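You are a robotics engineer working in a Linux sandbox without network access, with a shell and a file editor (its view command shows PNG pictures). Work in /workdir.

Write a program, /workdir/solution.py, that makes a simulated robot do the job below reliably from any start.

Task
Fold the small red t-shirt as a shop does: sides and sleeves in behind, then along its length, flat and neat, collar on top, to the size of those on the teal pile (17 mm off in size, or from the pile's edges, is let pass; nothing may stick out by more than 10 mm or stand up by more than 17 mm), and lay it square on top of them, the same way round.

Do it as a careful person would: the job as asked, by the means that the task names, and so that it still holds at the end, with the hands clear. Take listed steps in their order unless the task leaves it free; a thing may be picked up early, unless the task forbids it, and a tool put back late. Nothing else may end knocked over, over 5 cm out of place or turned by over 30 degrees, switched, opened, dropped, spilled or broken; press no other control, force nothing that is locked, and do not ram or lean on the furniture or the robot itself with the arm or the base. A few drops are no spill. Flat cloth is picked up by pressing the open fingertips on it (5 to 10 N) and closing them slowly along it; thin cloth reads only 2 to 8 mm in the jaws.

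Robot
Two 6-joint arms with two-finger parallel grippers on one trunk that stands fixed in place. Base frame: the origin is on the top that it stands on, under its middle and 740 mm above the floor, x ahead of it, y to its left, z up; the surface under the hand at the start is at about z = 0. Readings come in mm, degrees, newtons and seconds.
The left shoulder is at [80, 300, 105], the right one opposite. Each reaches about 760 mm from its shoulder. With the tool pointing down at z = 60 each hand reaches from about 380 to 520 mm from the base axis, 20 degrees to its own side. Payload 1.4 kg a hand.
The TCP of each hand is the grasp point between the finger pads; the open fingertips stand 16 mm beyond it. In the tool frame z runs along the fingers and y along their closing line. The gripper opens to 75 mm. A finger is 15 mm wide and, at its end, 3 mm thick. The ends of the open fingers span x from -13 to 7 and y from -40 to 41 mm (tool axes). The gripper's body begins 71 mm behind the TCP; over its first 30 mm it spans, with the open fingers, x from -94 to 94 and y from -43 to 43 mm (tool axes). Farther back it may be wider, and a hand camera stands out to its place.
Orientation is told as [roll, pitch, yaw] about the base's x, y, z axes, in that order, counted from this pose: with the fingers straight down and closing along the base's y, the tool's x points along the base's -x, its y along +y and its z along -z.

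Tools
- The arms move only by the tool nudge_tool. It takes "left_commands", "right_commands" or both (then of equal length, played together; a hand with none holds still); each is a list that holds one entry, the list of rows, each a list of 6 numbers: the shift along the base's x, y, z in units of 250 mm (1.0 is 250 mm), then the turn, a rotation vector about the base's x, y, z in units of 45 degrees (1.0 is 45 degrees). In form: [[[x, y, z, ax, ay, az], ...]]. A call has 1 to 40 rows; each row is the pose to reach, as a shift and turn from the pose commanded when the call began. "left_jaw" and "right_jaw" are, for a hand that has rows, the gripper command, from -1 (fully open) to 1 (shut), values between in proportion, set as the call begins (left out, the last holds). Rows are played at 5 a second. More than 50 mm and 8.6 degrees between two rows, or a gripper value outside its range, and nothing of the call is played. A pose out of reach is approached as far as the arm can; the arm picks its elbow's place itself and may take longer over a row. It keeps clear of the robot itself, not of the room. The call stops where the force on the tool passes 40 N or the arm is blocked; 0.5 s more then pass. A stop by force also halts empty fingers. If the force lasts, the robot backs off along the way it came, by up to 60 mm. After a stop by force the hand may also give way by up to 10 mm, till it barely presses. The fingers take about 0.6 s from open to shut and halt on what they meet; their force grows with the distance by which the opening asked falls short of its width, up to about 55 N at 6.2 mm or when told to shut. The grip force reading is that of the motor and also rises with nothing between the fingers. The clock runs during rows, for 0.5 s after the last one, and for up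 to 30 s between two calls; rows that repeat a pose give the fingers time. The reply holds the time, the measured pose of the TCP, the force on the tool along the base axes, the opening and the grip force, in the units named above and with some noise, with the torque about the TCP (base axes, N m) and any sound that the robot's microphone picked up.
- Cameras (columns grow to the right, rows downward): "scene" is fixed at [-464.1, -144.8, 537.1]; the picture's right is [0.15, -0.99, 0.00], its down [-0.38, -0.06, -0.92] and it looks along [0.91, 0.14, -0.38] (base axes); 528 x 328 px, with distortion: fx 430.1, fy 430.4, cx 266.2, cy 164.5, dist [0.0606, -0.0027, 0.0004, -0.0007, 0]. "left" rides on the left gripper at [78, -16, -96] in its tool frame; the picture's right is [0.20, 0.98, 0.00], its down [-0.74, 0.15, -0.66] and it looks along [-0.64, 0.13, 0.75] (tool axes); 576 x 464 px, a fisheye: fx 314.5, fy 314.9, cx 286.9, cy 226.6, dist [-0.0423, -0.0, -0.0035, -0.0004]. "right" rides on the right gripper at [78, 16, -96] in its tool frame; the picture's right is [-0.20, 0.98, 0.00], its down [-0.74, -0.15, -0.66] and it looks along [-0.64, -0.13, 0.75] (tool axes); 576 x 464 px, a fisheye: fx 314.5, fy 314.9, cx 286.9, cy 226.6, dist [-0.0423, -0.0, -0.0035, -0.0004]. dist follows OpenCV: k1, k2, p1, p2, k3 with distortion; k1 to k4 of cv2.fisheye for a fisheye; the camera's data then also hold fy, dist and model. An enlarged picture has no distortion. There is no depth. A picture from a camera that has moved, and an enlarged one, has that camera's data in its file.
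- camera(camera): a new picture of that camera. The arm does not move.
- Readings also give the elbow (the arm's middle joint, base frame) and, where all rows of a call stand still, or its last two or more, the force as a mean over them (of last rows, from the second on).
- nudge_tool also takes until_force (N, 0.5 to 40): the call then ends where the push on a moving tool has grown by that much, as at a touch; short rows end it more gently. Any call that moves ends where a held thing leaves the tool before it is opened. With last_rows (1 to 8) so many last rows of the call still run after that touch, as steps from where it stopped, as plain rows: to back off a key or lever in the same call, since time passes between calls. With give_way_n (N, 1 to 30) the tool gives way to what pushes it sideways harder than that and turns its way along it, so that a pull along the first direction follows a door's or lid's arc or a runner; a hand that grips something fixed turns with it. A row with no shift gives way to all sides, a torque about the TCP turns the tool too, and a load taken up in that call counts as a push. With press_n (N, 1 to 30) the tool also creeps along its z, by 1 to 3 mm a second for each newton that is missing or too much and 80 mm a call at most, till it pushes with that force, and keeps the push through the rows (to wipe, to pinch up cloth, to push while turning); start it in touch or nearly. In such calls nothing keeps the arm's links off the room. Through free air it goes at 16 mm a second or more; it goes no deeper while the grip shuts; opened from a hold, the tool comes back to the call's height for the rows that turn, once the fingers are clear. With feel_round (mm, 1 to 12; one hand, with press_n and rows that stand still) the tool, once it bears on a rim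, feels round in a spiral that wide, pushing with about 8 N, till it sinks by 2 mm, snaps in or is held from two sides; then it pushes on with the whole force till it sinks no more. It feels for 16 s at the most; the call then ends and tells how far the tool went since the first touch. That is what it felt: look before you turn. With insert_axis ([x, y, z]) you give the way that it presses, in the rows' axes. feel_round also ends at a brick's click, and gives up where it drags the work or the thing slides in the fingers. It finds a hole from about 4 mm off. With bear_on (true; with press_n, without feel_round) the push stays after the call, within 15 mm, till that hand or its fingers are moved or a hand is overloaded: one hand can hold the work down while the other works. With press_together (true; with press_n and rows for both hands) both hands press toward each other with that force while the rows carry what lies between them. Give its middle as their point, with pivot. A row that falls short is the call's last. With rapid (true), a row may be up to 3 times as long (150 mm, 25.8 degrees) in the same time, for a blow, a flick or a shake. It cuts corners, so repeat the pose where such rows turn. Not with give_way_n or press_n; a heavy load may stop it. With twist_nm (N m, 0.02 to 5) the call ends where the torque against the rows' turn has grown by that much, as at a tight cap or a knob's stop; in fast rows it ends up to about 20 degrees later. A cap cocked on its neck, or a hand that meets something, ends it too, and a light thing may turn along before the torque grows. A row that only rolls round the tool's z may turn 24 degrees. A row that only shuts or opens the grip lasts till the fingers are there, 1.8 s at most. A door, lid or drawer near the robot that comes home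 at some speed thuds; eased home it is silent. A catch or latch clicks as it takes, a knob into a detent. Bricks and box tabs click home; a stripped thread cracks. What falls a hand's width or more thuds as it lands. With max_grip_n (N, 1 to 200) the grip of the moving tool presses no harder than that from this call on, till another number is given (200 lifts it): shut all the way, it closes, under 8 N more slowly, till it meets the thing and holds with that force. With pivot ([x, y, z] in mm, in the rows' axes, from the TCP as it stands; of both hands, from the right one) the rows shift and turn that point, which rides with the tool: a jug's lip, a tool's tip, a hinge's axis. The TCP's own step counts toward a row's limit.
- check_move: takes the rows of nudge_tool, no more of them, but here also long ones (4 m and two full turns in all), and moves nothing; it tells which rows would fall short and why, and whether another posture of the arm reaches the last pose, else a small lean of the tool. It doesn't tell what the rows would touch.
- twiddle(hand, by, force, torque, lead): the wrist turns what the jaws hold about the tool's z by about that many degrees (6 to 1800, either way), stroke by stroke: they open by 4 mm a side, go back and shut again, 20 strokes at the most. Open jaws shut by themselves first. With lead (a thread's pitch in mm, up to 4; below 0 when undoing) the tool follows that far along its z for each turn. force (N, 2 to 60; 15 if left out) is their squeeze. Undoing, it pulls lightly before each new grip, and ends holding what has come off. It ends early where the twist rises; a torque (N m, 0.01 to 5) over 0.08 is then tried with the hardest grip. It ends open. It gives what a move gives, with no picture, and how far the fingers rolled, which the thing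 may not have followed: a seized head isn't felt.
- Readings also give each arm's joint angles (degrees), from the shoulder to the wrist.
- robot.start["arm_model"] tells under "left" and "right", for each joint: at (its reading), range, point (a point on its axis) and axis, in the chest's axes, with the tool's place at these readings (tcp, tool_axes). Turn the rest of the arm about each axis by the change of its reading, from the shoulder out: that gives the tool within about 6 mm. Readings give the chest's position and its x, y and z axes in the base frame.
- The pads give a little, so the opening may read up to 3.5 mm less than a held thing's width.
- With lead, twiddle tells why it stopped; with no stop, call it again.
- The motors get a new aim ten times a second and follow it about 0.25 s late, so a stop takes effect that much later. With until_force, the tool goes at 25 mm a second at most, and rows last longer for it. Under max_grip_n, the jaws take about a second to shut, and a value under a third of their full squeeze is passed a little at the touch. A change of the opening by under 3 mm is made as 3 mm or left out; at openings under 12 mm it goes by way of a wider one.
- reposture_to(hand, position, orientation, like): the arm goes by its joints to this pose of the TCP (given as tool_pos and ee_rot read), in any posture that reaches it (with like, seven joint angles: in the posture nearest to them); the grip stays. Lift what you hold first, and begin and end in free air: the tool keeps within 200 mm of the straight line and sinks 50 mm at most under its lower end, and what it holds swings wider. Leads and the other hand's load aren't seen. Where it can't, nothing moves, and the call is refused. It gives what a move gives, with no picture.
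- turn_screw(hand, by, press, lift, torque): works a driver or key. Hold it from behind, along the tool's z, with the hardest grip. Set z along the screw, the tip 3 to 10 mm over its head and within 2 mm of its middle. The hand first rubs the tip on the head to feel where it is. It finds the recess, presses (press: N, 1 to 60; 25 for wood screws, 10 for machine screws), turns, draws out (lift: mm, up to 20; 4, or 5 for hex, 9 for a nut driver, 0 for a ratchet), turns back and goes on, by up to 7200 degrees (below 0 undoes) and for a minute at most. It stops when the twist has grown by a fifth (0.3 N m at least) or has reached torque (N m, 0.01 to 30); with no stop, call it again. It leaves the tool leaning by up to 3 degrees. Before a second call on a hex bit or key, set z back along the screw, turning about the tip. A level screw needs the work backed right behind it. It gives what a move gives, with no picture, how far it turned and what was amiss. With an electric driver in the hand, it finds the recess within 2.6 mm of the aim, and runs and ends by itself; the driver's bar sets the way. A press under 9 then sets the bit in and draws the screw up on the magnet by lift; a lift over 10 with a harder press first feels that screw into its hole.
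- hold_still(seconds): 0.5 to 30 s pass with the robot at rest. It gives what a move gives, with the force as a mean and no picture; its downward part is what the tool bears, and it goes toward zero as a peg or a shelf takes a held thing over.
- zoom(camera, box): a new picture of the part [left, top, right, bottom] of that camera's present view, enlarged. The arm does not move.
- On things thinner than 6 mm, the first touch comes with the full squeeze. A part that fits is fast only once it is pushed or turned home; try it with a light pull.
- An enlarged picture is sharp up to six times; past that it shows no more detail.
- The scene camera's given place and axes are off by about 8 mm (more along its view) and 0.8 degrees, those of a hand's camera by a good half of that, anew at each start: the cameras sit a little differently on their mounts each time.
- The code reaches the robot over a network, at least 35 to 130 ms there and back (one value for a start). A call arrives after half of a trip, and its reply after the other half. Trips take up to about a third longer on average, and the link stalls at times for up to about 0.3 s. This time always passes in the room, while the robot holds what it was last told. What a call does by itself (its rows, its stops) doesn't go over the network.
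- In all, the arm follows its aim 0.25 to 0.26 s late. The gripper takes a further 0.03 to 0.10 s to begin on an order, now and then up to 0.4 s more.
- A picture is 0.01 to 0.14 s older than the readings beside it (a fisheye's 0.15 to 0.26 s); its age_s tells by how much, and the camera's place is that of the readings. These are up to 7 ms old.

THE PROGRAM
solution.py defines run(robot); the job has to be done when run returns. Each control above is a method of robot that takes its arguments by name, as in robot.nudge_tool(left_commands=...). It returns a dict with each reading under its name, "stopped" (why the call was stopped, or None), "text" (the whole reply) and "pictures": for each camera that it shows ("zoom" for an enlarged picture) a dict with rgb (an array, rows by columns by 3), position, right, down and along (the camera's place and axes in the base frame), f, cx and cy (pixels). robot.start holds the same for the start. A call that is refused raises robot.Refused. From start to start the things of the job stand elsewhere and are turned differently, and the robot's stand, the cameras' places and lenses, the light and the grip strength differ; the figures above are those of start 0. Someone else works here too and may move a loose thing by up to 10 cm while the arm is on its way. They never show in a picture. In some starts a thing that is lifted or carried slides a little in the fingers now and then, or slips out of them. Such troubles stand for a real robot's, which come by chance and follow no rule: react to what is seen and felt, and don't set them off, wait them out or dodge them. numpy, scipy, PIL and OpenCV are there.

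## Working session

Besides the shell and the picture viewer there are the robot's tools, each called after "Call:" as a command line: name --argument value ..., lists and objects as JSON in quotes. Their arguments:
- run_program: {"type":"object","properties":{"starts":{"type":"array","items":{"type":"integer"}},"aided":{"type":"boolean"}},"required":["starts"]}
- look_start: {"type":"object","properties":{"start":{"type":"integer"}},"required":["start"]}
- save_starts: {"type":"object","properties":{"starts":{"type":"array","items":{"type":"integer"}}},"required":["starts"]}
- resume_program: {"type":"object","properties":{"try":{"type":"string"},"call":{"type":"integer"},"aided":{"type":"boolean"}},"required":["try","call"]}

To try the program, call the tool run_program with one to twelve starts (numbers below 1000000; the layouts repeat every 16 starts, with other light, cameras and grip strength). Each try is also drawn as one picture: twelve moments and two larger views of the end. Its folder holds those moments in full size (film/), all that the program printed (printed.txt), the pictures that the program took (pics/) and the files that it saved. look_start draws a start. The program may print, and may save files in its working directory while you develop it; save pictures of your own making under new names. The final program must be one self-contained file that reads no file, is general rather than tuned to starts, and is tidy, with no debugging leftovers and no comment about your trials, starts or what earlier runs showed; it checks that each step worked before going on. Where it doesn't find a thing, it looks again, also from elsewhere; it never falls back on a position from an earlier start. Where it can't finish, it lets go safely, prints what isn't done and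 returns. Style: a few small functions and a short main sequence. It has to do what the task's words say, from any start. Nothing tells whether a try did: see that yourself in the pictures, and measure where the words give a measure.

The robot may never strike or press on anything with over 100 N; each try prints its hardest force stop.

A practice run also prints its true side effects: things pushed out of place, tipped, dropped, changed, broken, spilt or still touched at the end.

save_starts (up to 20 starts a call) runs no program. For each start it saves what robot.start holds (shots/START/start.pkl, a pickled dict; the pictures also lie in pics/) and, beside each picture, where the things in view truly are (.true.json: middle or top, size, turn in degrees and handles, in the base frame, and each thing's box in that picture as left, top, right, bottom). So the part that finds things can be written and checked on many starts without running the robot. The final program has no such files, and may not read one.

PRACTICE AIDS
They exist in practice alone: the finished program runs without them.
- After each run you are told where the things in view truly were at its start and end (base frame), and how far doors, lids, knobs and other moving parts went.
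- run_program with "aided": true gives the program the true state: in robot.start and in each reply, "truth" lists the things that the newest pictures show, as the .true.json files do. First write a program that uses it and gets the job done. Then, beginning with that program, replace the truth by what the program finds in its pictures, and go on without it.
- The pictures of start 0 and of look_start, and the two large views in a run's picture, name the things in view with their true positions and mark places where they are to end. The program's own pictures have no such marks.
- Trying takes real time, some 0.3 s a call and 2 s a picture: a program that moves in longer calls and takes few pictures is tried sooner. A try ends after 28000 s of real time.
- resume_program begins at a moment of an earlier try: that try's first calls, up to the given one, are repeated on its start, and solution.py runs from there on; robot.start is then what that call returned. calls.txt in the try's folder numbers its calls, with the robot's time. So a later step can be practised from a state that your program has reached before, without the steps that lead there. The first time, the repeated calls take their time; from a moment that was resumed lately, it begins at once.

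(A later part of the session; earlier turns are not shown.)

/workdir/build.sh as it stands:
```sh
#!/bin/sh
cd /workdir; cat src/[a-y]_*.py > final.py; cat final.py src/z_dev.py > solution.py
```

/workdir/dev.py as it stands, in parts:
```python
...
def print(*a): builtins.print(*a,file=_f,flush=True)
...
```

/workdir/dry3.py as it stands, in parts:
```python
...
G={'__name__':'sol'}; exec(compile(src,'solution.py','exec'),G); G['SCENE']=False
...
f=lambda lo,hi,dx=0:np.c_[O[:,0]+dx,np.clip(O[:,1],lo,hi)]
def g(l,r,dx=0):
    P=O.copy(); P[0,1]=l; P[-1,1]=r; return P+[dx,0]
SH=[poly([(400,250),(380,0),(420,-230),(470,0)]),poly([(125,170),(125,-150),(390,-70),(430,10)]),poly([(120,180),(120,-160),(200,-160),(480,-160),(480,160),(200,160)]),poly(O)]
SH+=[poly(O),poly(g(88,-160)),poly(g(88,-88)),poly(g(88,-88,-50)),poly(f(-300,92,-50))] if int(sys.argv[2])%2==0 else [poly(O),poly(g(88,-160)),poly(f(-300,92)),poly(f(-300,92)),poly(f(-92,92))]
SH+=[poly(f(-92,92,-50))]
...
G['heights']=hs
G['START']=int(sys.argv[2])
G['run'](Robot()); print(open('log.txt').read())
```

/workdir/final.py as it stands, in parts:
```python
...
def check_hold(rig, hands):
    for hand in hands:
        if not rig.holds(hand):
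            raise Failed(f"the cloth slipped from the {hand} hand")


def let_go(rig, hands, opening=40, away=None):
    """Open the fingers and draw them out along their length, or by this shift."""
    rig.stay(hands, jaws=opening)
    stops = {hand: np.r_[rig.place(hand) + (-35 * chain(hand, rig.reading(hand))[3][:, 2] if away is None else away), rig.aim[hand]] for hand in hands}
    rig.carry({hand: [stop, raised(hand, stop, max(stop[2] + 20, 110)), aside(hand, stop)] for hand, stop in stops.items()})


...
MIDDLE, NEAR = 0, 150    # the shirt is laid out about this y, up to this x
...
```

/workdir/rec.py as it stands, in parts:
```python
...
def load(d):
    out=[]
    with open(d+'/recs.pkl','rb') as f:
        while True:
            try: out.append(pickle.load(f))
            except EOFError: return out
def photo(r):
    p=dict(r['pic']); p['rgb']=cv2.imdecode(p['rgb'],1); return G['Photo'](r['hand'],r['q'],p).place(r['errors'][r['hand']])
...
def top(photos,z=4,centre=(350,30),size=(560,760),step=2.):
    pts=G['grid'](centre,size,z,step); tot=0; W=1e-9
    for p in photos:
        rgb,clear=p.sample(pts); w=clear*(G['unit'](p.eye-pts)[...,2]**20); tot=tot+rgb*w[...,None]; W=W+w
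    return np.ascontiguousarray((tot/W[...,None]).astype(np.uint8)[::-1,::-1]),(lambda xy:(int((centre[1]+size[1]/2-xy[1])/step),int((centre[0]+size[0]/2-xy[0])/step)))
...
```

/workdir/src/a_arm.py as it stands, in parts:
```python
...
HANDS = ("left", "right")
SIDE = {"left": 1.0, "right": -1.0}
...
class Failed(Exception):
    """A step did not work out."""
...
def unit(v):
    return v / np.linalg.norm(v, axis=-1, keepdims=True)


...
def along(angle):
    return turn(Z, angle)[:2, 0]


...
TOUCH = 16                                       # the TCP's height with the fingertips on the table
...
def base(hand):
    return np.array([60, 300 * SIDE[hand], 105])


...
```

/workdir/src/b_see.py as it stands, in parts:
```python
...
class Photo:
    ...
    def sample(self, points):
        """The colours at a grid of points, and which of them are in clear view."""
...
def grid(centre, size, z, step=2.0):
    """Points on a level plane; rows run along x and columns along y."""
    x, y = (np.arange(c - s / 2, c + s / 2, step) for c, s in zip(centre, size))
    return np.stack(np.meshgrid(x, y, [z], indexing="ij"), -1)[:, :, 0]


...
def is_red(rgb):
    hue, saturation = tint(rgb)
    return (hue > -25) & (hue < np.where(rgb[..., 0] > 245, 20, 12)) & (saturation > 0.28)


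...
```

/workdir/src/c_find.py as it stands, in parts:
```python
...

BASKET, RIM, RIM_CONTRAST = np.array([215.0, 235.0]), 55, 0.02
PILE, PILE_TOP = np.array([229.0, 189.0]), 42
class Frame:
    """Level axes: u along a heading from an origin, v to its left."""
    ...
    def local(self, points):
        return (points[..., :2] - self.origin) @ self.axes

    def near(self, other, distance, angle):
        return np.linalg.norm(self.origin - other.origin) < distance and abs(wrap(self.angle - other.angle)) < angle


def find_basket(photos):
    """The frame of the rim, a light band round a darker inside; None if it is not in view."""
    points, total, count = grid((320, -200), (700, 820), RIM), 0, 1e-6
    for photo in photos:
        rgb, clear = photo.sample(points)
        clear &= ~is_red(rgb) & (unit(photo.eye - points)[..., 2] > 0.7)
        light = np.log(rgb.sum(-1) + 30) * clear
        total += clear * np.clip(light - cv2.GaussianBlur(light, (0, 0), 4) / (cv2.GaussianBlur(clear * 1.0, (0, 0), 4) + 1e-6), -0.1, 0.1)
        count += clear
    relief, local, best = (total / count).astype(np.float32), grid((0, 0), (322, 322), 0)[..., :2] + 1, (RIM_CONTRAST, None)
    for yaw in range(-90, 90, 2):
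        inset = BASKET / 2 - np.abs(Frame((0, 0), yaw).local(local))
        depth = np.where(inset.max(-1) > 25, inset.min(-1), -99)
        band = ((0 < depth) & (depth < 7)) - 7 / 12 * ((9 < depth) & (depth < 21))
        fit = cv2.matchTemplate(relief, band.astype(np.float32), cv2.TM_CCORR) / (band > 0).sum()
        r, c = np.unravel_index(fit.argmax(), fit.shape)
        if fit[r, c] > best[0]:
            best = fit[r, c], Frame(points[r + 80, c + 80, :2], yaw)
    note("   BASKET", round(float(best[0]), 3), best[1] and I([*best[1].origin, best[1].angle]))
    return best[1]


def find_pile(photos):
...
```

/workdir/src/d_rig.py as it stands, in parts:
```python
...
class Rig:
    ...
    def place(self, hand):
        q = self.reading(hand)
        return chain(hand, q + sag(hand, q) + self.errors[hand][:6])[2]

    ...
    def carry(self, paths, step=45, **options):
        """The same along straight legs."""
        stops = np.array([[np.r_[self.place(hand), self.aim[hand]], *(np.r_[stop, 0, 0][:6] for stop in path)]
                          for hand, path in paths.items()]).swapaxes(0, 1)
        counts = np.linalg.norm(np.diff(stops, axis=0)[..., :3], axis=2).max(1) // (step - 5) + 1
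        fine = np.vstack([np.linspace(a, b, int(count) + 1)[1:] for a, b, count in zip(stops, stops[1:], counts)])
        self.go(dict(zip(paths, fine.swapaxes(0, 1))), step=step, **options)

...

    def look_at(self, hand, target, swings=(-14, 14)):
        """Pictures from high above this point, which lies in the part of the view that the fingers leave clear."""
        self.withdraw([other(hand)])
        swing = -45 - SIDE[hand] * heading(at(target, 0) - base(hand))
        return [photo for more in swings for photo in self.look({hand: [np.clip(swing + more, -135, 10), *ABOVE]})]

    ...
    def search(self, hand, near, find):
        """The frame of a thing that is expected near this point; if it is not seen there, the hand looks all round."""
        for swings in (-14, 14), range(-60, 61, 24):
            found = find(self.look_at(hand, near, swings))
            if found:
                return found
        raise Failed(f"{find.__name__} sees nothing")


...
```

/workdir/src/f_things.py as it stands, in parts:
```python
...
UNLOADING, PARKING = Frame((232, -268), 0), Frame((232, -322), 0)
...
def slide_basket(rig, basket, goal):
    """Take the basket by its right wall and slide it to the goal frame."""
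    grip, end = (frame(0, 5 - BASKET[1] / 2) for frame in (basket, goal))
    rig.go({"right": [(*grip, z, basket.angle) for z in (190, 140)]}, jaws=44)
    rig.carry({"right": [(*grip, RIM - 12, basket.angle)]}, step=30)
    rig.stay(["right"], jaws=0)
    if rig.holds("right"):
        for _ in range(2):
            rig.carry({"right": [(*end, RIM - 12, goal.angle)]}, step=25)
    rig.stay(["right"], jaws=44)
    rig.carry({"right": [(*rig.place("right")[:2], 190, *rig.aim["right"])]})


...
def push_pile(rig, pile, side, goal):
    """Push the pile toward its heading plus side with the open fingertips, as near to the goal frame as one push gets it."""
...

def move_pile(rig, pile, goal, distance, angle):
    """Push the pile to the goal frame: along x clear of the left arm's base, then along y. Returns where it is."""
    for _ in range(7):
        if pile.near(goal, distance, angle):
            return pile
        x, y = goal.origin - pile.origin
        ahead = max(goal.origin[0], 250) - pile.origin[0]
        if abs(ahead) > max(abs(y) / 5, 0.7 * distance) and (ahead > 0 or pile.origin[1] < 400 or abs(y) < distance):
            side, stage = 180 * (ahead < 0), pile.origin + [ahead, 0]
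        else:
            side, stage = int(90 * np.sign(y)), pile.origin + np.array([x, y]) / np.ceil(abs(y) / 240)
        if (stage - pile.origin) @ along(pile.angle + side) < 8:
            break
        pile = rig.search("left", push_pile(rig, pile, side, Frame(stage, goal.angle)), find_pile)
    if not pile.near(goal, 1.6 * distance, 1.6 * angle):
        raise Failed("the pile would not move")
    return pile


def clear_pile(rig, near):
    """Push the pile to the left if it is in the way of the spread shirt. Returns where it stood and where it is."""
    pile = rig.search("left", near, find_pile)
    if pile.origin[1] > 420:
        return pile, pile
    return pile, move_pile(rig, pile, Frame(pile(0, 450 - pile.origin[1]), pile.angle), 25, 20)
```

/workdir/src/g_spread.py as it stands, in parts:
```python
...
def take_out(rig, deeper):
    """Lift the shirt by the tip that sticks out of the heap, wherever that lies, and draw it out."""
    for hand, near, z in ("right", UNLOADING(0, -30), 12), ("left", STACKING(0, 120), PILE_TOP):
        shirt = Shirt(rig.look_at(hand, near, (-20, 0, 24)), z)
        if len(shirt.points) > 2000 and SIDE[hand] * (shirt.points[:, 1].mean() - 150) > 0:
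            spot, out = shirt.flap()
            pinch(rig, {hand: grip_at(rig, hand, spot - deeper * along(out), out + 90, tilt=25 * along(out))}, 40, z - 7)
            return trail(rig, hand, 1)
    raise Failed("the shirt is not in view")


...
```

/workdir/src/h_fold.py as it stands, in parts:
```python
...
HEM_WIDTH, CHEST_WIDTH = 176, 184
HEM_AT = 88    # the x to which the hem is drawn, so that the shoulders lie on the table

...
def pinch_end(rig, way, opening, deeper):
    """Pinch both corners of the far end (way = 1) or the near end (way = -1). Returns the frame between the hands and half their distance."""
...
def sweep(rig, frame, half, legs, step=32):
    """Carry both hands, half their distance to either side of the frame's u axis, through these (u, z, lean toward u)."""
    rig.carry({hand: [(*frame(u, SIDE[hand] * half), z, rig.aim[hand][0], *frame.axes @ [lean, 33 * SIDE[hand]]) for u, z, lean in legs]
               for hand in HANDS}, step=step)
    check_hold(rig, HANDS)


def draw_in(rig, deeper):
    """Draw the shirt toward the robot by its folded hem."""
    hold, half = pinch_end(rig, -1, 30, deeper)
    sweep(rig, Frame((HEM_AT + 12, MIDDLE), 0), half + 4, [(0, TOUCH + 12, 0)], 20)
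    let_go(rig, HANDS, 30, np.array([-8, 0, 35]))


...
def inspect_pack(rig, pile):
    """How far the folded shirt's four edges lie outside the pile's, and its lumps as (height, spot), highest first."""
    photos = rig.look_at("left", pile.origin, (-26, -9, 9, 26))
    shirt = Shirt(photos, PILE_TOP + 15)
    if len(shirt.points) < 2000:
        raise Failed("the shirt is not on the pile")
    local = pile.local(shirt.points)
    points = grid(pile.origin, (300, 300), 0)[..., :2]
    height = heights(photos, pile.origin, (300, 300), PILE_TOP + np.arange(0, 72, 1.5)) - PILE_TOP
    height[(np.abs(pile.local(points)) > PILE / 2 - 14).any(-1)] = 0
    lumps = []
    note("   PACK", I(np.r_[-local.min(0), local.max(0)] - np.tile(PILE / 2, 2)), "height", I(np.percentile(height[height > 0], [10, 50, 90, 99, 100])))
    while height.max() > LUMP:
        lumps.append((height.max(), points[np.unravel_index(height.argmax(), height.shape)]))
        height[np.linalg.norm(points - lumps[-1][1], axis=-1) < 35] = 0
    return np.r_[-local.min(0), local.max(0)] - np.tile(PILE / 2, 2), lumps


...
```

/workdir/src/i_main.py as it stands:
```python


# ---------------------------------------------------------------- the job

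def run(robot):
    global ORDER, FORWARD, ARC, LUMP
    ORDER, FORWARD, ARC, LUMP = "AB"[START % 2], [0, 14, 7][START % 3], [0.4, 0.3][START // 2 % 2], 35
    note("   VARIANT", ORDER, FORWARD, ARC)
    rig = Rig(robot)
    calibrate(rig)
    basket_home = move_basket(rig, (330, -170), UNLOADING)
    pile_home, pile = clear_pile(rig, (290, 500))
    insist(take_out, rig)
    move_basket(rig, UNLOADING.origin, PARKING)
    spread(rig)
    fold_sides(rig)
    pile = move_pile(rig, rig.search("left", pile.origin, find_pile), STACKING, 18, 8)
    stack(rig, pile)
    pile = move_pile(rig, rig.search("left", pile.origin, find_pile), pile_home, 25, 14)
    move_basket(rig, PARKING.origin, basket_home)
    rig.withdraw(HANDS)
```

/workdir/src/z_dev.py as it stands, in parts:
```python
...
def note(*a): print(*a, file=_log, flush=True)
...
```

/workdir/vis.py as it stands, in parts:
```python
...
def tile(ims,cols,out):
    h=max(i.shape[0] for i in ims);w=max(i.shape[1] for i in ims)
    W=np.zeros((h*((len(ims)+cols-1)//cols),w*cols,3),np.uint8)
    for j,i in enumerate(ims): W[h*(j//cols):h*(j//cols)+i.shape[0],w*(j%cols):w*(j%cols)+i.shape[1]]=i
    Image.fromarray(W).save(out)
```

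```bash
cd /workdir; python3 - <<'E'
p='src/f_things.py'; s=open(p).read()
a=s.index("def move_pile("); b=s.index("def clear_pile(")
s=s[:a]+'''def move_pile(rig, pile, goal, distance, angle):
    """Push the pile to the goal frame: along x, clear of the left arm's base, then along y. Returns where it is."""
    for _ in range(7):
        if pile.near(goal, distance, angle):
            return pile
        x, y = goal.origin - pile.origin
        ahead = max(goal.origin[0], 265) - pile.origin[0] if abs(y) > distance else x
        if abs(ahead) > max(abs(y) / 6, 0.7 * distance) and (ahead > 0 or pile.origin[1] < 400 or abs(y) < distance):
            side, stage = 180 * (ahead < 0), Frame(pile.origin + [ahead, 0], 0 if abs(y) > distance else goal.angle)
        elif abs(y) > 260:
            side, stage = int(90 * np.sign(y)), Frame(pile.origin + [ahead, y - 130 * np.sign(y)], 0)
        else:
            side, stage = int(90 * np.sign(y)), goal
        if (stage.origin - pile.origin) @ along(pile.angle + side) < 8:
            break
        pile = rig.search("left", push_pile(rig, pile, side, stage), find_pile)
    if not pile.near(goal, 1.6 * distance, 1.6 * angle):
        raise Failed("the pile would not move")
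    return pile


def return_pile(rig, pile, home):
    """Push the pile back to where it stood, as nearly as the left arm's base leaves room for the hand."""
    goal = Frame(home.origin + [np.clip(240 - home.origin[0], 0, 20), 0], home.angle - np.clip(home.angle / 3, -10, 10))
    move_pile(rig, rig.search("left", pile.origin, find_pile), goal, 15, 8)


'''+s[b:]
open(p,'w').write(s)
p='src/i_main.py'; s=open(p).read()
s=s.replace('''    pile = move_pile(rig, rig.search("left", pile.origin, find_pile), pile_home, 25, 14)''','''    return_pile(rig, pile, pile_home)''')
open(p,'w').write(s)
p='src/h_fold.py'; s=open(p).read()
s=s.replace("HEM_AT = 88 ","HEM_AT = 95 ")
s=s.replace('''    hold, half = pinch_end(rig, -1, 30, deeper)
    sweep(rig, Frame((HEM_AT + 12, MIDDLE), 0), half + 4, [(0, TOUCH + 12, 0)], 20)
    let_go(rig, HANDS, 30, np.array([-8, 0, 35]))''','''    half = pinch_end(rig, -1, 30, deeper)[1] + 4
    rig.carry({hand: [(HEM_AT + 10, MIDDLE + SIDE[hand] * half, TOUCH + 12, *rig.aim[hand])] for hand in HANDS}, step=20)
    check_hold(rig, HANDS)
    let_go(rig, HANDS, 30)''')
open(p,'w').write(s)
s=open('dry3.py').read()
s=s.replace("G['START']=int","""if os.environ.get('PILE'):
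    for k in ('spread','fold_sides','stack','take_out','move_basket'): G[k]=lambda *a:(F((0,0),0))
G['START']=int""").replace("g(88,-88)","g(78,-78)").replace("print(open('log.txt').read())","print(''.join(l for l in open('log.txt') if os.environ.get('ALL') or '!!' in l or 'EXC' in l),end='')")
open('dry3.py','w').write(s)
E
./build.sh; for l in 0 1 2 3 4 5 6 7 8 9 10 11 12 13 14 15; do echo "L$l"; PILE=1 python3 dry3.py 8 $l | cut -c5-120; done
```

```text
L0
push 0 255,566,31 -> 366,588,14 back 12,12 side 3
push -90 366,588,14 -> 375,338,0 back 0,12 side 14
push -90 375,338,0 -> 375,208,0 back 12,12 side 1
push 180 375,208,0 -> 265,208,0 back -6,11 side 4
push 90 265,208,0 -> 265,436,0 back 12,12 side 1
push 90 265,436,0 -> 255,566,21 back 11,12 side 4
L1
push 0 290,379,-29 -> 320,371,-24 back 12,12 side 2
push 90 320,371,-24 -> 338,435,-29 back 12,12 side 2
push -90 338,435,-29 -> 326,221,0 back 8,11 side 6
push 0 326,221,0 -> 375,221,0 back -5,13 side 11
push 180 375,221,0 -> 290,221,0 back -7,11 side 3
push 90 290,221,0 -> 290,379,-19 back 11,12 side 4
L2
push 0 254,532,17 -> 375,532,0 back 12,12 side 3
push -90 375,532,0 -> 375,338,0 back 0,12 side 10
push -90 375,338,0 -> 375,208,0 back 12,12 side 1
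push 180 375,208,0 -> 265,208,0 back -6,11 side 4
push 90 265,208,0 -> 265,402,0 back 12,12 side 1
push 90 265,402,0 -> 254,532,11 back 12,12 side 2
L3
push -90 376,454,-12 -> 375,208,0 back 7,12 side 4
push 90 375,208,0 -> 376,454,-8 back 12,12 side 2
L4
push 0 213,532,-24 -> 375,530,0 back 11,12 side 6
push -90 375,530,0 -> 375,338,0 back 0,12 side 10
push -90 375,338,0 -> 375,208,0 back 12,12 side 1
push 180 375,208,0 -> 265,208,0 back -6,11 side 4
push 90 265,208,0 -> 265,402,0 back 12,12 side 1
push 90 265,402,0 -> 258,529,-16 back 12,12 side 4
push 180 258,529,-16 -> 234,531,-16 back 11,12 side 1
L5
push 0 317,529,-3 -> 375,529,0 back 12,12 side 1
push -90 375,529,0 -> 375,338,0 back 2,12 side 9
push -90 375,338,0 -> 375,208,0 back 12,12 side 1
push 180 375,208,0 -> 317,208,0 back -6,8 side 4
push 90 317,208,0 -> 317,399,0 back 12,12 side 1
push 90 317,399,0 -> 317,529,-2 back 12,12 side 1
L6
push -90 366,617,15 -> 375,338,0 back -5,11 side 18
push -90 375,338,0 -> 375,208,0 back 12,12 side 1
push 90 375,208,0 -> 366,487,0 back 12,12 side 1
push 90 366,487,0 -> 366,617,10 back 12,12 side 1
L7
push 0 229,484,-17 -> 375,484,0 back 12,12 side 4
push -90 375,484,0 -> 375,338,0 back 7,12 side 5
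push -90 375,338,0 -> 375,208,0 back 12,12 side 1
push 180 375,208,0 -> 265,208,0 back -6,11 side 4
push 90 265,208,0 -> 265,354,0 back 12,12 side 1
push 90 265,354,0 -> 252,483,-11 back 12,12 side 3
L8
push 0 214,612,18 -> 375,612,0 back 12,12 side 3
push -90 375,612,0 -> 375,338,0 back -13,12 side 18
push -90 375,338,0 -> 375,208,0 back 12,12 side 1
push 180 375,208,0 -> 265,208,0 back -6,11 side 4
push 90 265,208,0 -> 265,482,0 back 12,12 side 1
push 90 265,482,0 -> 234,612,12 back 12,12 side 2
L9
push 0 293,492,-26 -> 371,480,-14 back 12,12 side 3
push -90 371,480,-14 -> 375,338,0 back 4,11 side 5
push -90 375,338,0 -> 375,208,0 back 12,12 side 1
push 180 375,208,0 -> 293,208,0 back -6,11 side 4
push 90 293,208,0 -> 293,362,0 back 12,12 side 1
push 90 293,362,0 -> 293,492,-17 back 12,12 side 4
L10
push -90 366,503,-5 -> 375,338,0 back 4,12 side 6
push -90 375,338,0 -> 375,208,0 back 12,12 side 1
push 90 375,208,0 -> 366,373,0 back 12,12 side 1
push 90 366,373,0 -> 366,503,-3 back 12,12 side 1
L11
push 0 282,559,6 -> 375,559,0 back 12,12 side 1
push -90 375,559,0 -> 375,338,0 back -5,12 side 14
push -90 375,338,0 -> 375,208,0 back 12,12 side 1
push 180 375,208,0 -> 282,208,0 back -6,11 side 4
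push 90 282,208,0 -> 282,429,0 back 12,12 side 1
push 90 282,429,0 -> 282,559,4 back 12,12 side 1
L12
push 0 245,495,-27 -> 371,482,-8 back 11,12 side 5
push -90 371,482,-8 -> 375,338,0 back 4,11 side 6
push -90 375,338,0 -> 375,208,0 back 12,12 side 1
push 180 375,208,0 -> 265,208,0 back -6,11 side 4
push 90 265,208,0 -> 265,365,0 back 12,12 side 1
push 90 265,365,0 -> 260,493,-18 back 9,12 side 4
push 180 260,493,-18 -> 246,494,-18 back 11,11 side 1
L13
push -90 342,481,-6 -> 363,339,0 back 9,12 side 2
push -90 363,339,0 -> 375,208,0 back 12,12 side 1
push 90 375,208,0 -> 346,351,0 back 12,12 side 1
push 90 346,351,0 -> 342,481,-4 back 12,12 side 2
L14
Failed('the left hand does not reach [187. 339. 100.]')
push -90 344,495,-25 -> 336,348,-3 back 0,11 side 5
Failed('the left hand does not reach [187. 339. 100.]') ['run:1077', 'run:1025', 'move_pile:745', 'pp:70', 'push_pil
L15
push -90 363,583,-12 -> 375,338,0 back -13,11 side 12
push -90 375,338,0 -> 375,208,0 back 12,12 side 1
push 90 375,208,0 -> 363,453,0 back 12,12 side 1
push 90 363,453,0 -> 363,583,-8 back 12,12 side 2
```

```bash
cd /workdir; python3 - <<'E'
p='src/f_things.py'; s=open(p).read()
s=s.replace('''        if abs(ahead) > max(abs(y) / 6, 0.7 * distance) and (ahead > 0 or pile.origin[1] < 400 or abs(y) < distance):
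''','''        if abs(ahead) > distance and 180 < np.linalg.norm(pile(-150 * np.sign(ahead), 0) - base("left")[:2]) < 500:
''')
s=s.replace('''    return pile, move_pile(rig, pile, Frame(pile(0, 450 - pile.origin[1]), pile.angle), 25, 20)''','''    return pile, rig.search("left", push_pile(rig, pile, 90, Frame(pile(0, 465 - pile.origin[1]), 0)), find_pile)''')
open(p,'w').write(s)
E
./build.sh; for l in 1 3 5 9 13 14 15; do echo "L$l"; PILE=1 python3 dry3.py 8 $l | cut -c5-120; done; for l in 0 1; do echo FULL $l; python3 dry3.py 8 $l | grep -v push;  python3 dry3.py 3 $l | grep -v push; done
```

```text
L1
push 90 290,379,-29 -> 332,454,-15 back 12,12 side 2
push 0 332,454,-15 -> 375,454,-8 back 12,12 side 2
push -90 375,454,-8 -> 375,208,0 back 7,12 side 4
push 180 375,208,0 -> 290,208,0 back -6,11 side 4
push 90 290,208,0 -> 290,379,-19 back 11,12 side 4
L3
push -90 376,454,-12 -> 375,208,0 back 7,12 side 4
push 90 375,208,0 -> 376,454,-8 back 12,12 side 2
L5
push 0 317,529,-3 -> 375,529,0 back 12,12 side 1
push -90 375,529,0 -> 375,338,0 back 2,12 side 9
push -90 375,338,0 -> 375,208,0 back 12,12 side 1
push 180 375,208,0 -> 317,208,0 back -6,8 side 4
push 90 317,208,0 -> 317,399,0 back 12,12 side 1
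push 90 317,399,0 -> 317,529,-2 back 12,12 side 1
L9
push 0 293,492,-26 -> 371,480,-14 back 12,12 side 3
push -90 371,480,-14 -> 375,338,0 back 4,11 side 5
push -90 375,338,0 -> 375,208,0 back 12,12 side 1
push 180 375,208,0 -> 293,208,0 back -6,11 side 4
push 90 293,208,0 -> 293,362,0 back 12,12 side 1
push 90 293,362,0 -> 293,492,-17 back 12,12 side 4
L13
push 0 342,481,-6 -> 375,481,-1 back 12,12 side 2
push -90 375,481,-1 -> 375,338,0 back 7,12 side 5
push -90 375,338,0 -> 375,208,0 back 12,12 side 1
push 180 375,208,0 -> 342,208,0 back -6,5 side 4
push 90 342,208,0 -> 342,351,0 back 12,12 side 1
push 90 342,351,0 -> 342,481,-4 back 12,12 side 2
L14
push 0 344,495,-25 -> 373,489,-20 back 12,12 side 2
push -90 373,489,-20 -> 375,338,0 back 0,11 side 6
push -90 375,338,0 -> 375,208,0 back 12,12 side 1
push 180 375,208,0 -> 344,208,0 back -6,5 side 4
push 90 344,208,0 -> 344,365,0 back 12,12 side 1
push 90 344,365,0 -> 344,495,-17 back 12,12 side 4
L15
push -90 363,583,-12 -> 375,338,0 back -13,11 side 12
push -90 375,338,0 -> 375,208,0 back 12,12 side 1
push 90 375,208,0 -> 363,453,0 back 12,12 side 1
push 90 363,453,0 -> 363,583,-8 back 12,12 side 2
FULL 0
  !!gap 41
  !!gap 18
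  !!gap 43
FULL 1
  !!gap 43
  !!gap 28
  !!gap 43
```

```bash
cd /workdir; cat > t1.py <<'E'
from rec import *
G['note']=lambda *a:print(*a,end=' '); G['I']=lambda v:",".join(str(int(round(x))) for x in v)
import time
for s in (16,17,19,20,22,24,25):
    R=load(f'runs/017_start{s}'); print('\n',s,end=' ')
    for w in ('basket','take_out'):
        P=[photo(r) for r in R if 'pic' in r and w in r['where']][:1]; t=time.time(); G['find_basket'](P)
    E=[r for r in R if 'pic' in r and 'calib' not in r['where']][0]['errors']
    for r in R: r['errors']=E
    G['find_basket']([photo(r) for r in R if 'pic' in r and 'calib' in r['where'] and r['hand']=='left'][-2:])
    P=[photo(r) for r in R if 'pic' in r and 'pile' in r['where']][:2]
    if P: f=G['find_pile'](P); print(f and round(f.angle),end='')
print(time.time()-t)
E
python3 t1.py
```

```text
 16    BASKET 0.059 286,-164,12    BASKET 0.064 224,-314,0    BASKET 0.02 None    PILE 234,573 35 223,181 35
 17    BASKET 0.046 366,-412,0    BASKET 0.055 224,-336,0    BASKET 0.02 None 
 19    BASKET 0.057 300,-220,-18    BASKET 0.064 222,-332,0    BASKET 0.02 None 
 20    BASKET 0.058 308,-184,34    BASKET 0.069 226,-312,0    BASKET 0.02 None 
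 22    BASKET 0.067 334,-118,-18    BASKET 0.067 212,-322,-90    BASKET 0.02 None 
 24    BASKET 0.057 460,-242,2    BASKET 0.069 234,-306,-2    BASKET 0.02 None 
 25    BASKET 0.068 436,-260,0    BASKET 0.06 424,-292,-90    BASKET 0.02 None 1.5076448917388916
```

```bash
cd /workdir; python3 - <<'E'
p='src/c_find.py'; s=open(p).read()
a=s.index("    relief, local, best ="); b=s.index("    note(\"   BASKET\"")
s=s[:a]+'''    relief, local, best = (total / count).astype(np.float32), grid((0, 0), (322, 322), 0)[..., :2] + 1, (RIM_CONTRAST, None)
    for yaw in range(-44, 45, 2):
        u, v = np.moveaxis(Frame((0, 0), yaw).local(local), -1, 0)
        walls = []
        for out, aside, size in (u, v, BASKET[0]), (-u, v, BASKET[0]), (v, u, BASKET[1]), (-v, u, BASKET[1]):
            depth = np.where(np.abs(aside) < 88, size / 2 - out, -99)
            band = ((0 < depth) & (depth < 7)) - 7 / 12 * ((9 < depth) & (depth < 21))
            walls.append(cv2.matchTemplate(relief, band.astype(np.float32), cv2.TM_CCORR) / (band > 0).sum())
        fit = np.average(np.sort(walls, axis=0), axis=0, weights=(3, 3, 1, 1))
        r, c = np.unravel_index(fit.argmax(), fit.shape)
        if fit[r, c] > best[0]:
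            best = fit[r, c], Frame(points[r + 80, c + 80, :2], yaw)
'''+s[b:]
s=s.replace("55, 0.02","55, 0.01")
open(p,'w').write(s)
s=open('t1.py').read().replace("(16,17,19,20,22,24,25)","range(16,28)").replace("print(*a,end=' ')","print(*a[1:],end=' | ')").replace("""    P=[photo(r) for r in R if 'pic' in r and 'pile' in r['where']][:2]
    if P: f=G['find_pile'](P); print(f and round(f.angle),end='')""","""    G['find_basket']([photo(r) for r in R if 'pic' in r and 'spread' in r['where']][:2])""")
open('t1.py','w').write(s)
E
./build.sh; python3 t1.py; ALL=1 python3 dry3.py 8 0 | grep -A1 gap | cut -c1-170;  ALL=1 python3 dry3.py 8 1 | grep -A1 gap | cut -c1-170
```

```text
 16 0.04 288,-162,14 | 0.046 224,-314,0 | 0.01 None | 0.03 242,-94,0 | 
 17 0.032 256,-278,6 | 0.043 222,-312,2 | 0.01 None |   !!gap 41
#103 t=243 real 0/11 fold_sides/insist/draw_in/let_go/let_go n=8 | l 219,155,170 5,-25,-92 F0,0,0 w30.0 g0 | r 219,-155,170 -4,-20,92 F0,0,0 w30.0 g0 
  !!gap 43
#129 t=295 real 0/13 fold_sides/insist/draw_in/let_go/let_go n=8 | l 219,155,170 5,-25,-92 F0,0,0 w30.0 g0 | r 219,-155,170 -4,-20,92 F0,0,0 w30.0 g0 Traceback (most recent call last):
  File "/workdir/t1.py", line 11, in <module>
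    G['find_basket']([photo(r) for r in R if 'pic' in r and 'spread' in r['where']][:2])
    ~~~~~~~~~~~~~~~~^^^^^^^^^^^^^^^^^^^^^^^^^^^^^^^^^^^^^^^^^^^^^^^^^^^^^^^^^^^^^^^^^^^^
  File "final.py", line 309, in find_basket
    relief, local, best = (total / count).astype(np.float32), grid((0, 0), (322, 322), 0)[..., :2] + 1, (RIM_CONTRAST, None)
                          ^^^^^^^^^^^^^^^^^^^^^^
AttributeError: 'float' object has no attribute 'astype'
```

```bash
cd /workdir; cat > t1.py <<'E'
from rec import *
G['note']=lambda *a:print(*a[1:],end=' | '); G['I']=lambda v:",".join(str(int(round(x))) for x in v)
ims=[]
for s in range(16,28):
    R=load(f'runs/017_start{s}'); print('\n',s,end=' ')
    E=[r for r in R if 'pic' in r and 'calib' not in r['where']][0]['errors']
    for r in R: r['errors']=E
    t=[t for r in R if isinstance(r.get('truth'),list) for t in r['truth'] if 'bask' in t['name']][0]; print(G['I']([*t['centre'][:2],t['yaw']-90]),end=' || ')
    C=[photo(r) for r in R if 'pic' in r and 'calib' in r['where'] and r['hand']=='right']
    B=[photo(r) for r in R if 'pic' in r and 'basket' in r['where']][:1]
    for P in (B,B+[C[1]],B+C[1:3]): f=G['find_basket'](P)
    im,px=top(P,55,(320,-200),(500,600),1.7)
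    cv2.polylines(im,[np.array([px(f(a*107,b*117)) for a,b in((1,1),(1,-1),(-1,-1),(-1,1))])],1,(0,255,255)); ims.append(im)
vis.tile(ims,4,'v/a.png')
E
python3 t1.py
```

```text
 16 285,-160,8 || 0.04 288,-162,14 | 0.052 288,-162,14 | 0.068 286,-154,10 | 
 17 279,-267,9 || 0.032 256,-278,6 | 0.034 260,-282,12 | 0.044 260,-282,12 | 
 18 307,-122,6 || 0.04 314,-132,12 | 0.056 314,-130,8 | 0.065 314,-122,6 | 
 19 306,-211,-20 || 0.038 306,-202,-20 | 0.052 302,-220,-16 | 0.053 302,-220,-18 | 
 20 307,-179,31 || 0.042 308,-184,34 | 0.076 310,-186,34 | 0.071 310,-186,34 | 
 21 373,-122,26 || 0.058 374,-124,30 | 0.074 374,-124,28 | 0.07 374,-122,26 | 
 22 339,-111,-23 || 0.054 334,-118,-16 | 0.065 338,-118,-16 | 0.067 336,-122,-20 | 
 23 341,-106,26 || 0.06 334,-96,28 | 0.068 338,-104,28 | 0.074 338,-104,28 | 
 24 317,-182,35 || 0.04 340,-172,38 | 0.064 338,-172,38 | 0.067 338,-170,38 | 
 25 391,-168,-7 || 0.049 384,-180,0 | 0.051 388,-174,-6 | 0.053 390,-166,-8 | 
 26 354,-134,-2 || 0.052 348,-150,0 | 0.052 346,-130,0 | 0.066 348,-134,0 | 
 27 387,-124,-31 || 0.057 382,-134,-28 | 0.061 382,-134,-28 | 0.057 370,-156,-30 | 
```

View /workdir/v/a.png

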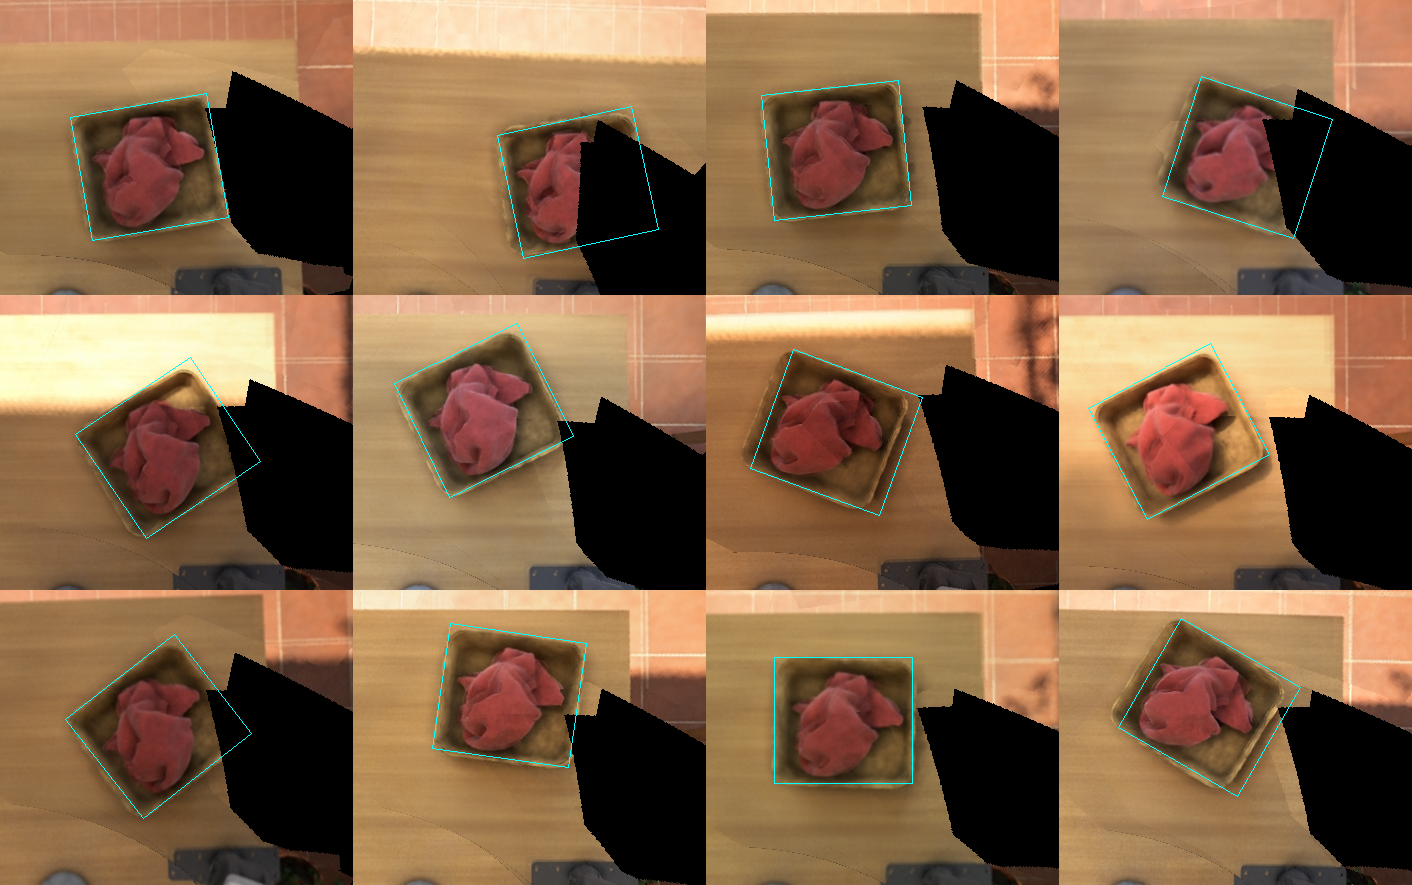

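```bash
cd /workdir; cat > t2.py <<'E'
from rec import *
globals().update({k:G[k] for k in ('grid','is_red','unit','Frame','Z')})
D=[]
for s in range(16,28):
    R=load(f'runs/017_start{s}')
    E=[r for r in R if 'pic' in r and 'calib' not in r['where']][0]['errors']
    for r in R: r['errors']=E
    t=[t for r in R if isinstance(r.get('truth'),list) for t in r['truth'] if 'bask' in t['name']][0]
    C=[photo(r) for r in R if 'pic' in r and 'calib' in r['where'] and r['hand']=='right']
    B=[photo(r) for r in R if 'pic' in r and 'basket' in r['where']][:1]
    D.append((Frame(t['centre'][:2],t['yaw']-90),B+C[1:3]))
# mean profile across the four walls, per start
import matplotlib; matplotlib.use('Agg')
E
python3 - <<'E'
exec(open('/workdir/t2.py').read().replace("import matplotlib; matplotlib.use('Agg')",""))
ims=[]
for k in (6,11,2,8):
    f,P=D[k]
    for p in P[:2]:
        for z in (55,):
            im,px=top([p],z,f.origin,(340,340),.8); ims.append(im)
            for a,b in((1,1),(1,-1),(-1,-1),(-1,1)): cv2.circle(im,px(f(a*107,b*117)),2,(0,255,255),-1)
vis.tile(ims,4,'v/a.png')
E
```

```text
(no output)
```

View /workdir/v/a.png

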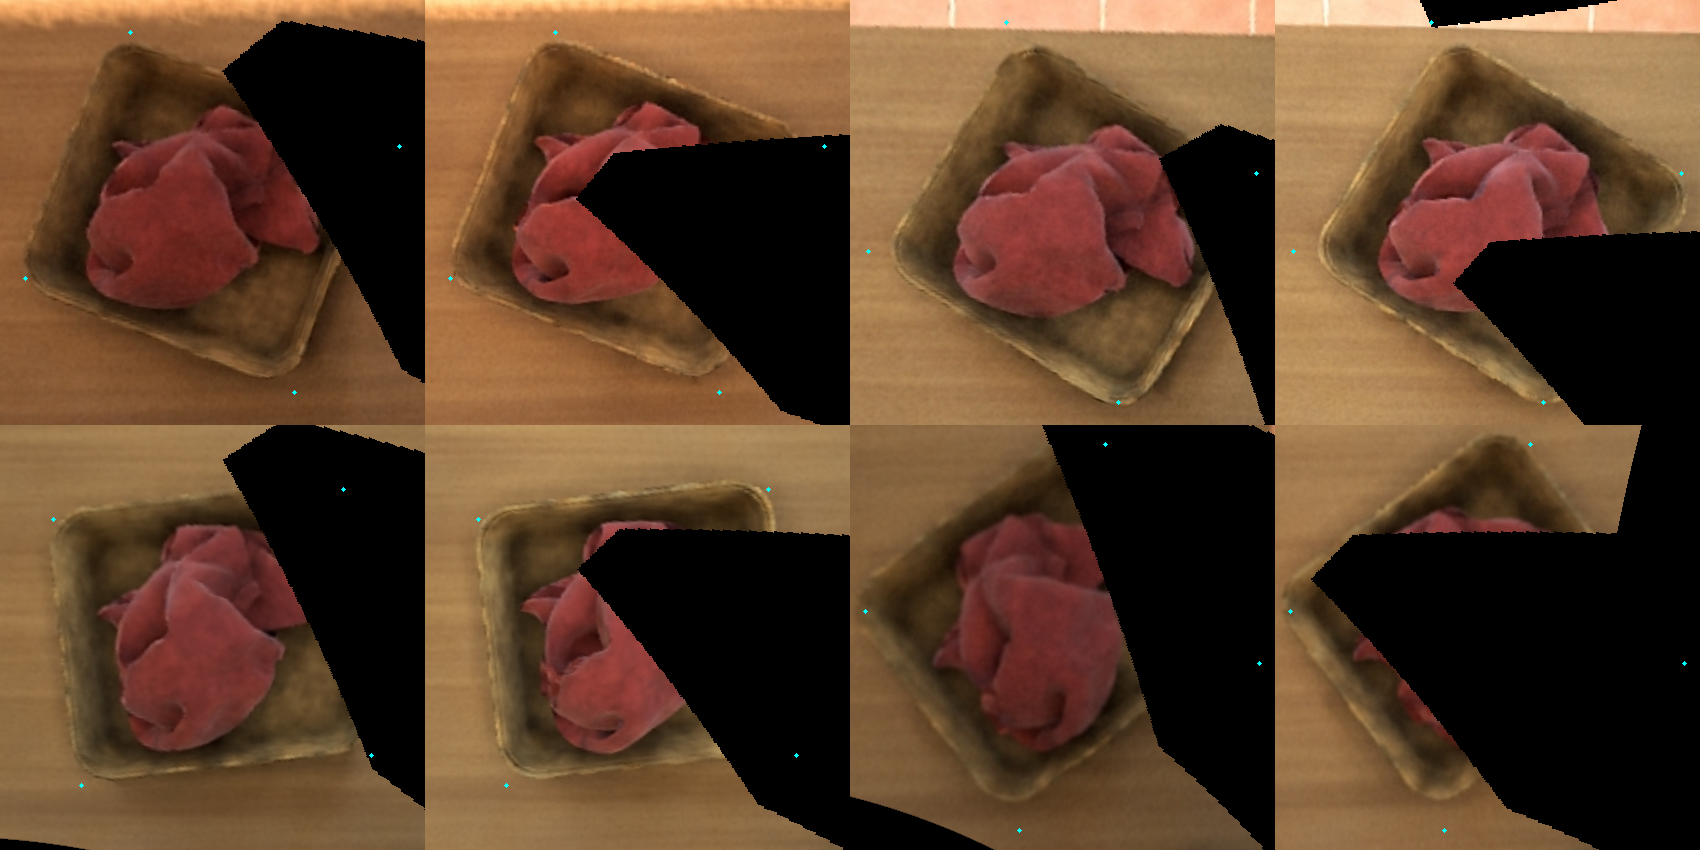

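```bash
cd /workdir; cat > t3.py <<'E'
exec(open('/workdir/t2.py').read().replace("import matplotlib; matplotlib.use('Agg')",""))
def relief(P,near,sg):
    points,total,count=grid(near,(580,580),55),0,1e-6
    for p in P:
        rgb,clear=p.sample(points); clear&=~is_red(rgb)&(unit(p.eye-points)[...,2]>.7)
        light=np.log(rgb.sum(-1)+30)*clear
        total+=clear*np.clip(light-cv2.GaussianBlur(light,(0,0),sg)/(cv2.GaussianBlur(clear*1.,(0,0),sg)+1e-6),-.1,.1); count+=clear
    return points,(total/count).astype(np.float32)
local=grid((0,0),(322,322),0)[...,:2]+1
def fit(points,rel,size,yaws):
    best=(0,)
    for yaw in yaws:
        inset=np.array(size)/2-np.abs(Frame((0,0),yaw).local(local)); d=np.where(inset.max(-1)>20,inset.min(-1),-99)
        band=np.exp(-(d/3.5)**2)-.25*np.exp(-((d-10)/7)**2)-.25*np.exp(-((d+10)/7)**2)
        f=cv2.matchTemplate(rel,band.astype(np.float32),cv2.TM_CCORR)/band[band>0].sum(); r,c=np.unravel_index(f.argmax(),f.shape)
        if f[r,c]>best[0]: best=round(float(f[r,c]),3),*points[r+80,c+80,:2].astype(int),yaw
    return best
for f,P in D:
    pts,rel=relief(P,(330,-170),3)
    b=max((fit(pts,rel,(a,c),range(int(f.angle)-4,int(f.angle)+7,2)),a,c) for a in range(196,217,4) for c in range(216,237,4))
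    print(f.origin,f.angle,*b[0],b[1:],'|',*fit(pts,rel,(206,226),range(-44,45,2)),'|',*fit(*relief(P[:1],(330,-170),3),(206,226),range(-44,45,2)))
E
python3 t3.py
```

```text
[ 285. -160.] 8.0 0.074 286 -150 10 (216, 232) | 0.053 282 -154 10 | 0.037 284 -164 12
[ 279. -267.] 9.0 0.049 258 -276 7 (216, 232) | 0.034 262 -278 8 | 0.023 262 -282 14
[ 307. -122.] 6.0 0.075 316 -128 6 (216, 216) | 0.06 312 -122 6 | 0.048 446 -256 0
[ 306. -211.] -20.0 0.049 308 -202 -20 (212, 224) | 0.035 306 -202 -20 | 0.039 306 -202 -20
[ 307. -179.] 31.0 0.063 310 -182 31 (216, 232) | 0.041 314 -176 24 | 0.031 218 -280 2
[ 373. -122.] 26.0 0.085 374 -122 26 (216, 224) | 0.053 370 -124 26 | 0.037 374 -126 30
[ 339. -111.] -23.0 0.083 344 -100 -21 (212, 236) | 0.05 344 -104 -22 | 0.042 334 -118 -18
[ 341. -106.] 26.0 0.092 336 -100 28 (216, 236) | 0.045 338 -106 28 | 0.038 350 -128 30
[ 317. -182.] 35.0 0.062 338 -170 37 (212, 224) | 0.046 338 -172 40 | 0.034 458 -242 2
[ 391. -168.] -7.0 0.067 390 -166 -7 (216, 232) | 0.036 438 -178 0 | 0.04 438 -288 0
[ 354. -134.] -2.0 0.086 348 -134 -2 (216, 236) | 0.052 344 -138 -2 | 0.04 434 -264 2
[ 387. -124.] -31.0 0.078 382 -136 -31 (216, 236) | 0.041 374 -138 -32 | 0.037 430 -274 -2
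```

```bash
cd /workdir; python3 - <<'E'
p='src/c_find.py'; s=open(p).read()
s=s.replace("band = ((0 < depth) & (depth < 7)) - 7 / 12 * ((9 < depth) & (depth < 21))","band = np.exp(-(depth / 3.5) ** 2) - np.exp(-((np.abs(depth) - 10) / 7) ** 2) / 4")
s=s.replace("cv2.TM_CCORR) / (band > 0).sum())","cv2.TM_CCORR) / band[band > 0].sum())")
s=s.replace("cv2.GaussianBlur(light, (0, 0), 4) / (cv2.GaussianBlur(clear * 1.0, (0, 0), 4)","cv2.GaussianBlur(light, (0, 0), 3) / (cv2.GaussianBlur(clear * 1.0, (0, 0), 3)")
s=s.replace("np.array([215.0, 235.0]), 55, 0.01","np.array([215.0, 233.0]), 55, 0.025")
s=s.replace("a light band round a darker inside","a thin light ridge on all four sides")
open(p,'w').write(s)
p='src/d_rig.py'; s=open(p).read()
s=s.replace("def look_at(self, hand, target, swings=(-14, 14)):","def look_at(self, hand, target, swings=(-30, -9, 12)):")
s=s.replace("for swings in (-14, 14), range(-60, 61, 24):","for swings in (-30, -9, 12), range(-70, 51, 24):")
open(p,'w').write(s)
p='src/g_spread.py'; s=open(p).read()
s=s.replace('''("right", UNLOADING(0, -30), 12)''','''("right", UNLOADING.origin, 12)''').replace("rig.look_at(hand, near, (-20, 0, 24))","rig.look_at(hand, near, (-45, -20, 5))")
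open(p,'w').write(s)
p='src/h_fold.py'; s=open(p).read()
s=s.replace("(-26, -9, 9, 26)","(-42, -26, -10, 8)")
open(p,'w').write(s)
p='src/f_things.py'; s=open(p).read()
s=s.replace("frame(0, 5 - BASKET[1] / 2)","frame(0, 4 - BASKET[1] / 2)").replace("for z in (190, 140)]}, jaws=44)","for z in (190, 140)]}, jaws=52)")
open(p,'w').write(s)
E
./build.sh; python3 t1.py; python3 - <<'E'
from rec import *
R=load('runs/017_start18'); r=[r for r in R if 'pic' in r and 'spread' in r['where']]
def fake(h,q):
    x=next(a for a in r if a['hand']==h); p=photo(x); p.q=np.array(q,float); p.sag=G['sag'](h,p.q); return p.place(np.zeros(12))
ims=[]
for h,t,sw in (('right',(330,-170),(-30,-9,12)),('right',(232,-268),(-45,-20,5)),('right',(232,-322),(-30,-9,12)),('left',(290,500),(-30,-9,12)),('left',(375,208),(-30,-9,12)),('left',(375,208),(-42,-26,-10,8)),('left',(214,612),(-30,-9,12)),('left',(265,208),(-30,-9,12))):
    s=-45-G['SIDE'][h]*G['heading'](G['at'](t,0)-G['base'](h)); pts=G['grid'](t,(600,600),42); n=0
    for m in sw:
        p=fake(h,[np.clip(s+m,-135,10),*G['ABOVE']]); n=n+(p.sample(pts)[1]&(G['unit'](p.eye-pts)[...,2]>.7))
    im=np.repeat((n*60).astype(np.uint8)[::-1,::-1,None],3,2).copy(); cv2.rectangle(im,(95,92),(205,208),(255,0,0)); ims.append(im)
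vis.tile(ims,4,'v/a.png')
E
```

```text
 16 285,-160,8 || 0.03 286,-152,10 | 0.036 288,-164,12 | 0.058 288,-152,10 | 
 17 279,-267,9 || 0.025 None | 0.028 258,-278,6 | 0.036 258,-274,6 | 
 18 307,-122,6 || 0.032 318,-136,10 | 0.035 314,-122,6 | 0.056 314,-120,6 | 
 19 306,-211,-20 || 0.028 308,-206,-18 | 0.035 306,-206,-20 | 0.032 306,-206,-20 | 
 20 307,-179,31 || 0.034 308,-178,30 | 0.053 310,-182,30 | 0.049 308,-180,30 | 
 21 373,-122,26 || 0.042 372,-118,26 | 0.062 372,-120,26 | 0.065 372,-118,26 | 
 22 339,-111,-23 || 0.051 344,-100,-22 | 0.06 344,-100,-22 | 0.068 344,-100,-22 | 
 23 341,-106,26 || 0.052 334,-98,26 | 0.054 336,-100,26 | 0.07 336,-102,28 | 
 24 317,-182,35 || 0.032 338,-170,36 | 0.051 336,-168,36 | 0.047 336,-166,36 | 
 25 391,-168,-7 || 0.035 390,-162,-6 | 0.041 390,-168,-6 | 0.048 390,-166,-8 | 
 26 354,-134,-2 || 0.041 348,-152,0 | 0.045 348,-134,-2 | 0.069 348,-134,-2 | 
 27 387,-124,-31 || 0.061 382,-134,-32 | 0.06 382,-136,-30 | 0.06 382,-136,-32 | 
```

View /workdir/v/a.png

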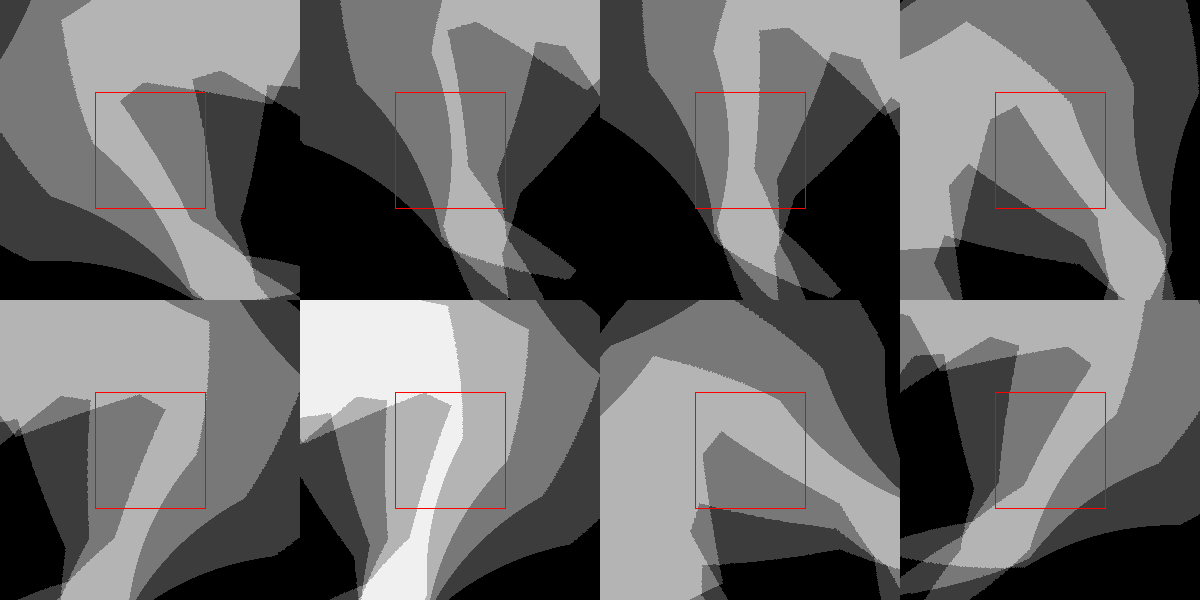

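```bash
cd /workdir; sed -i 's/swings=(-30, -9, 12)/swings=(-50, -25, 0)/; s/for swings in (-30, -9, 12), range(-70, 51, 24)/for swings in (-50, -25, 0), range(-85, 36, 24)/' src/d_rig.py; sed -i 's/rig.look_at(hand, near, (-45, -20, 5))/rig.look_at(hand, near)/' src/g_spread.py; sed -i 's/(-42, -26, -10, 8)/(-50, -33, -16, 1)/' src/h_fold.py; ./build.sh; python3 dry3.py 8 6 | grep -v push; PILE=1 python3 dry3.py 8 8 | grep -v push
```

```text
  !!gap 41
```

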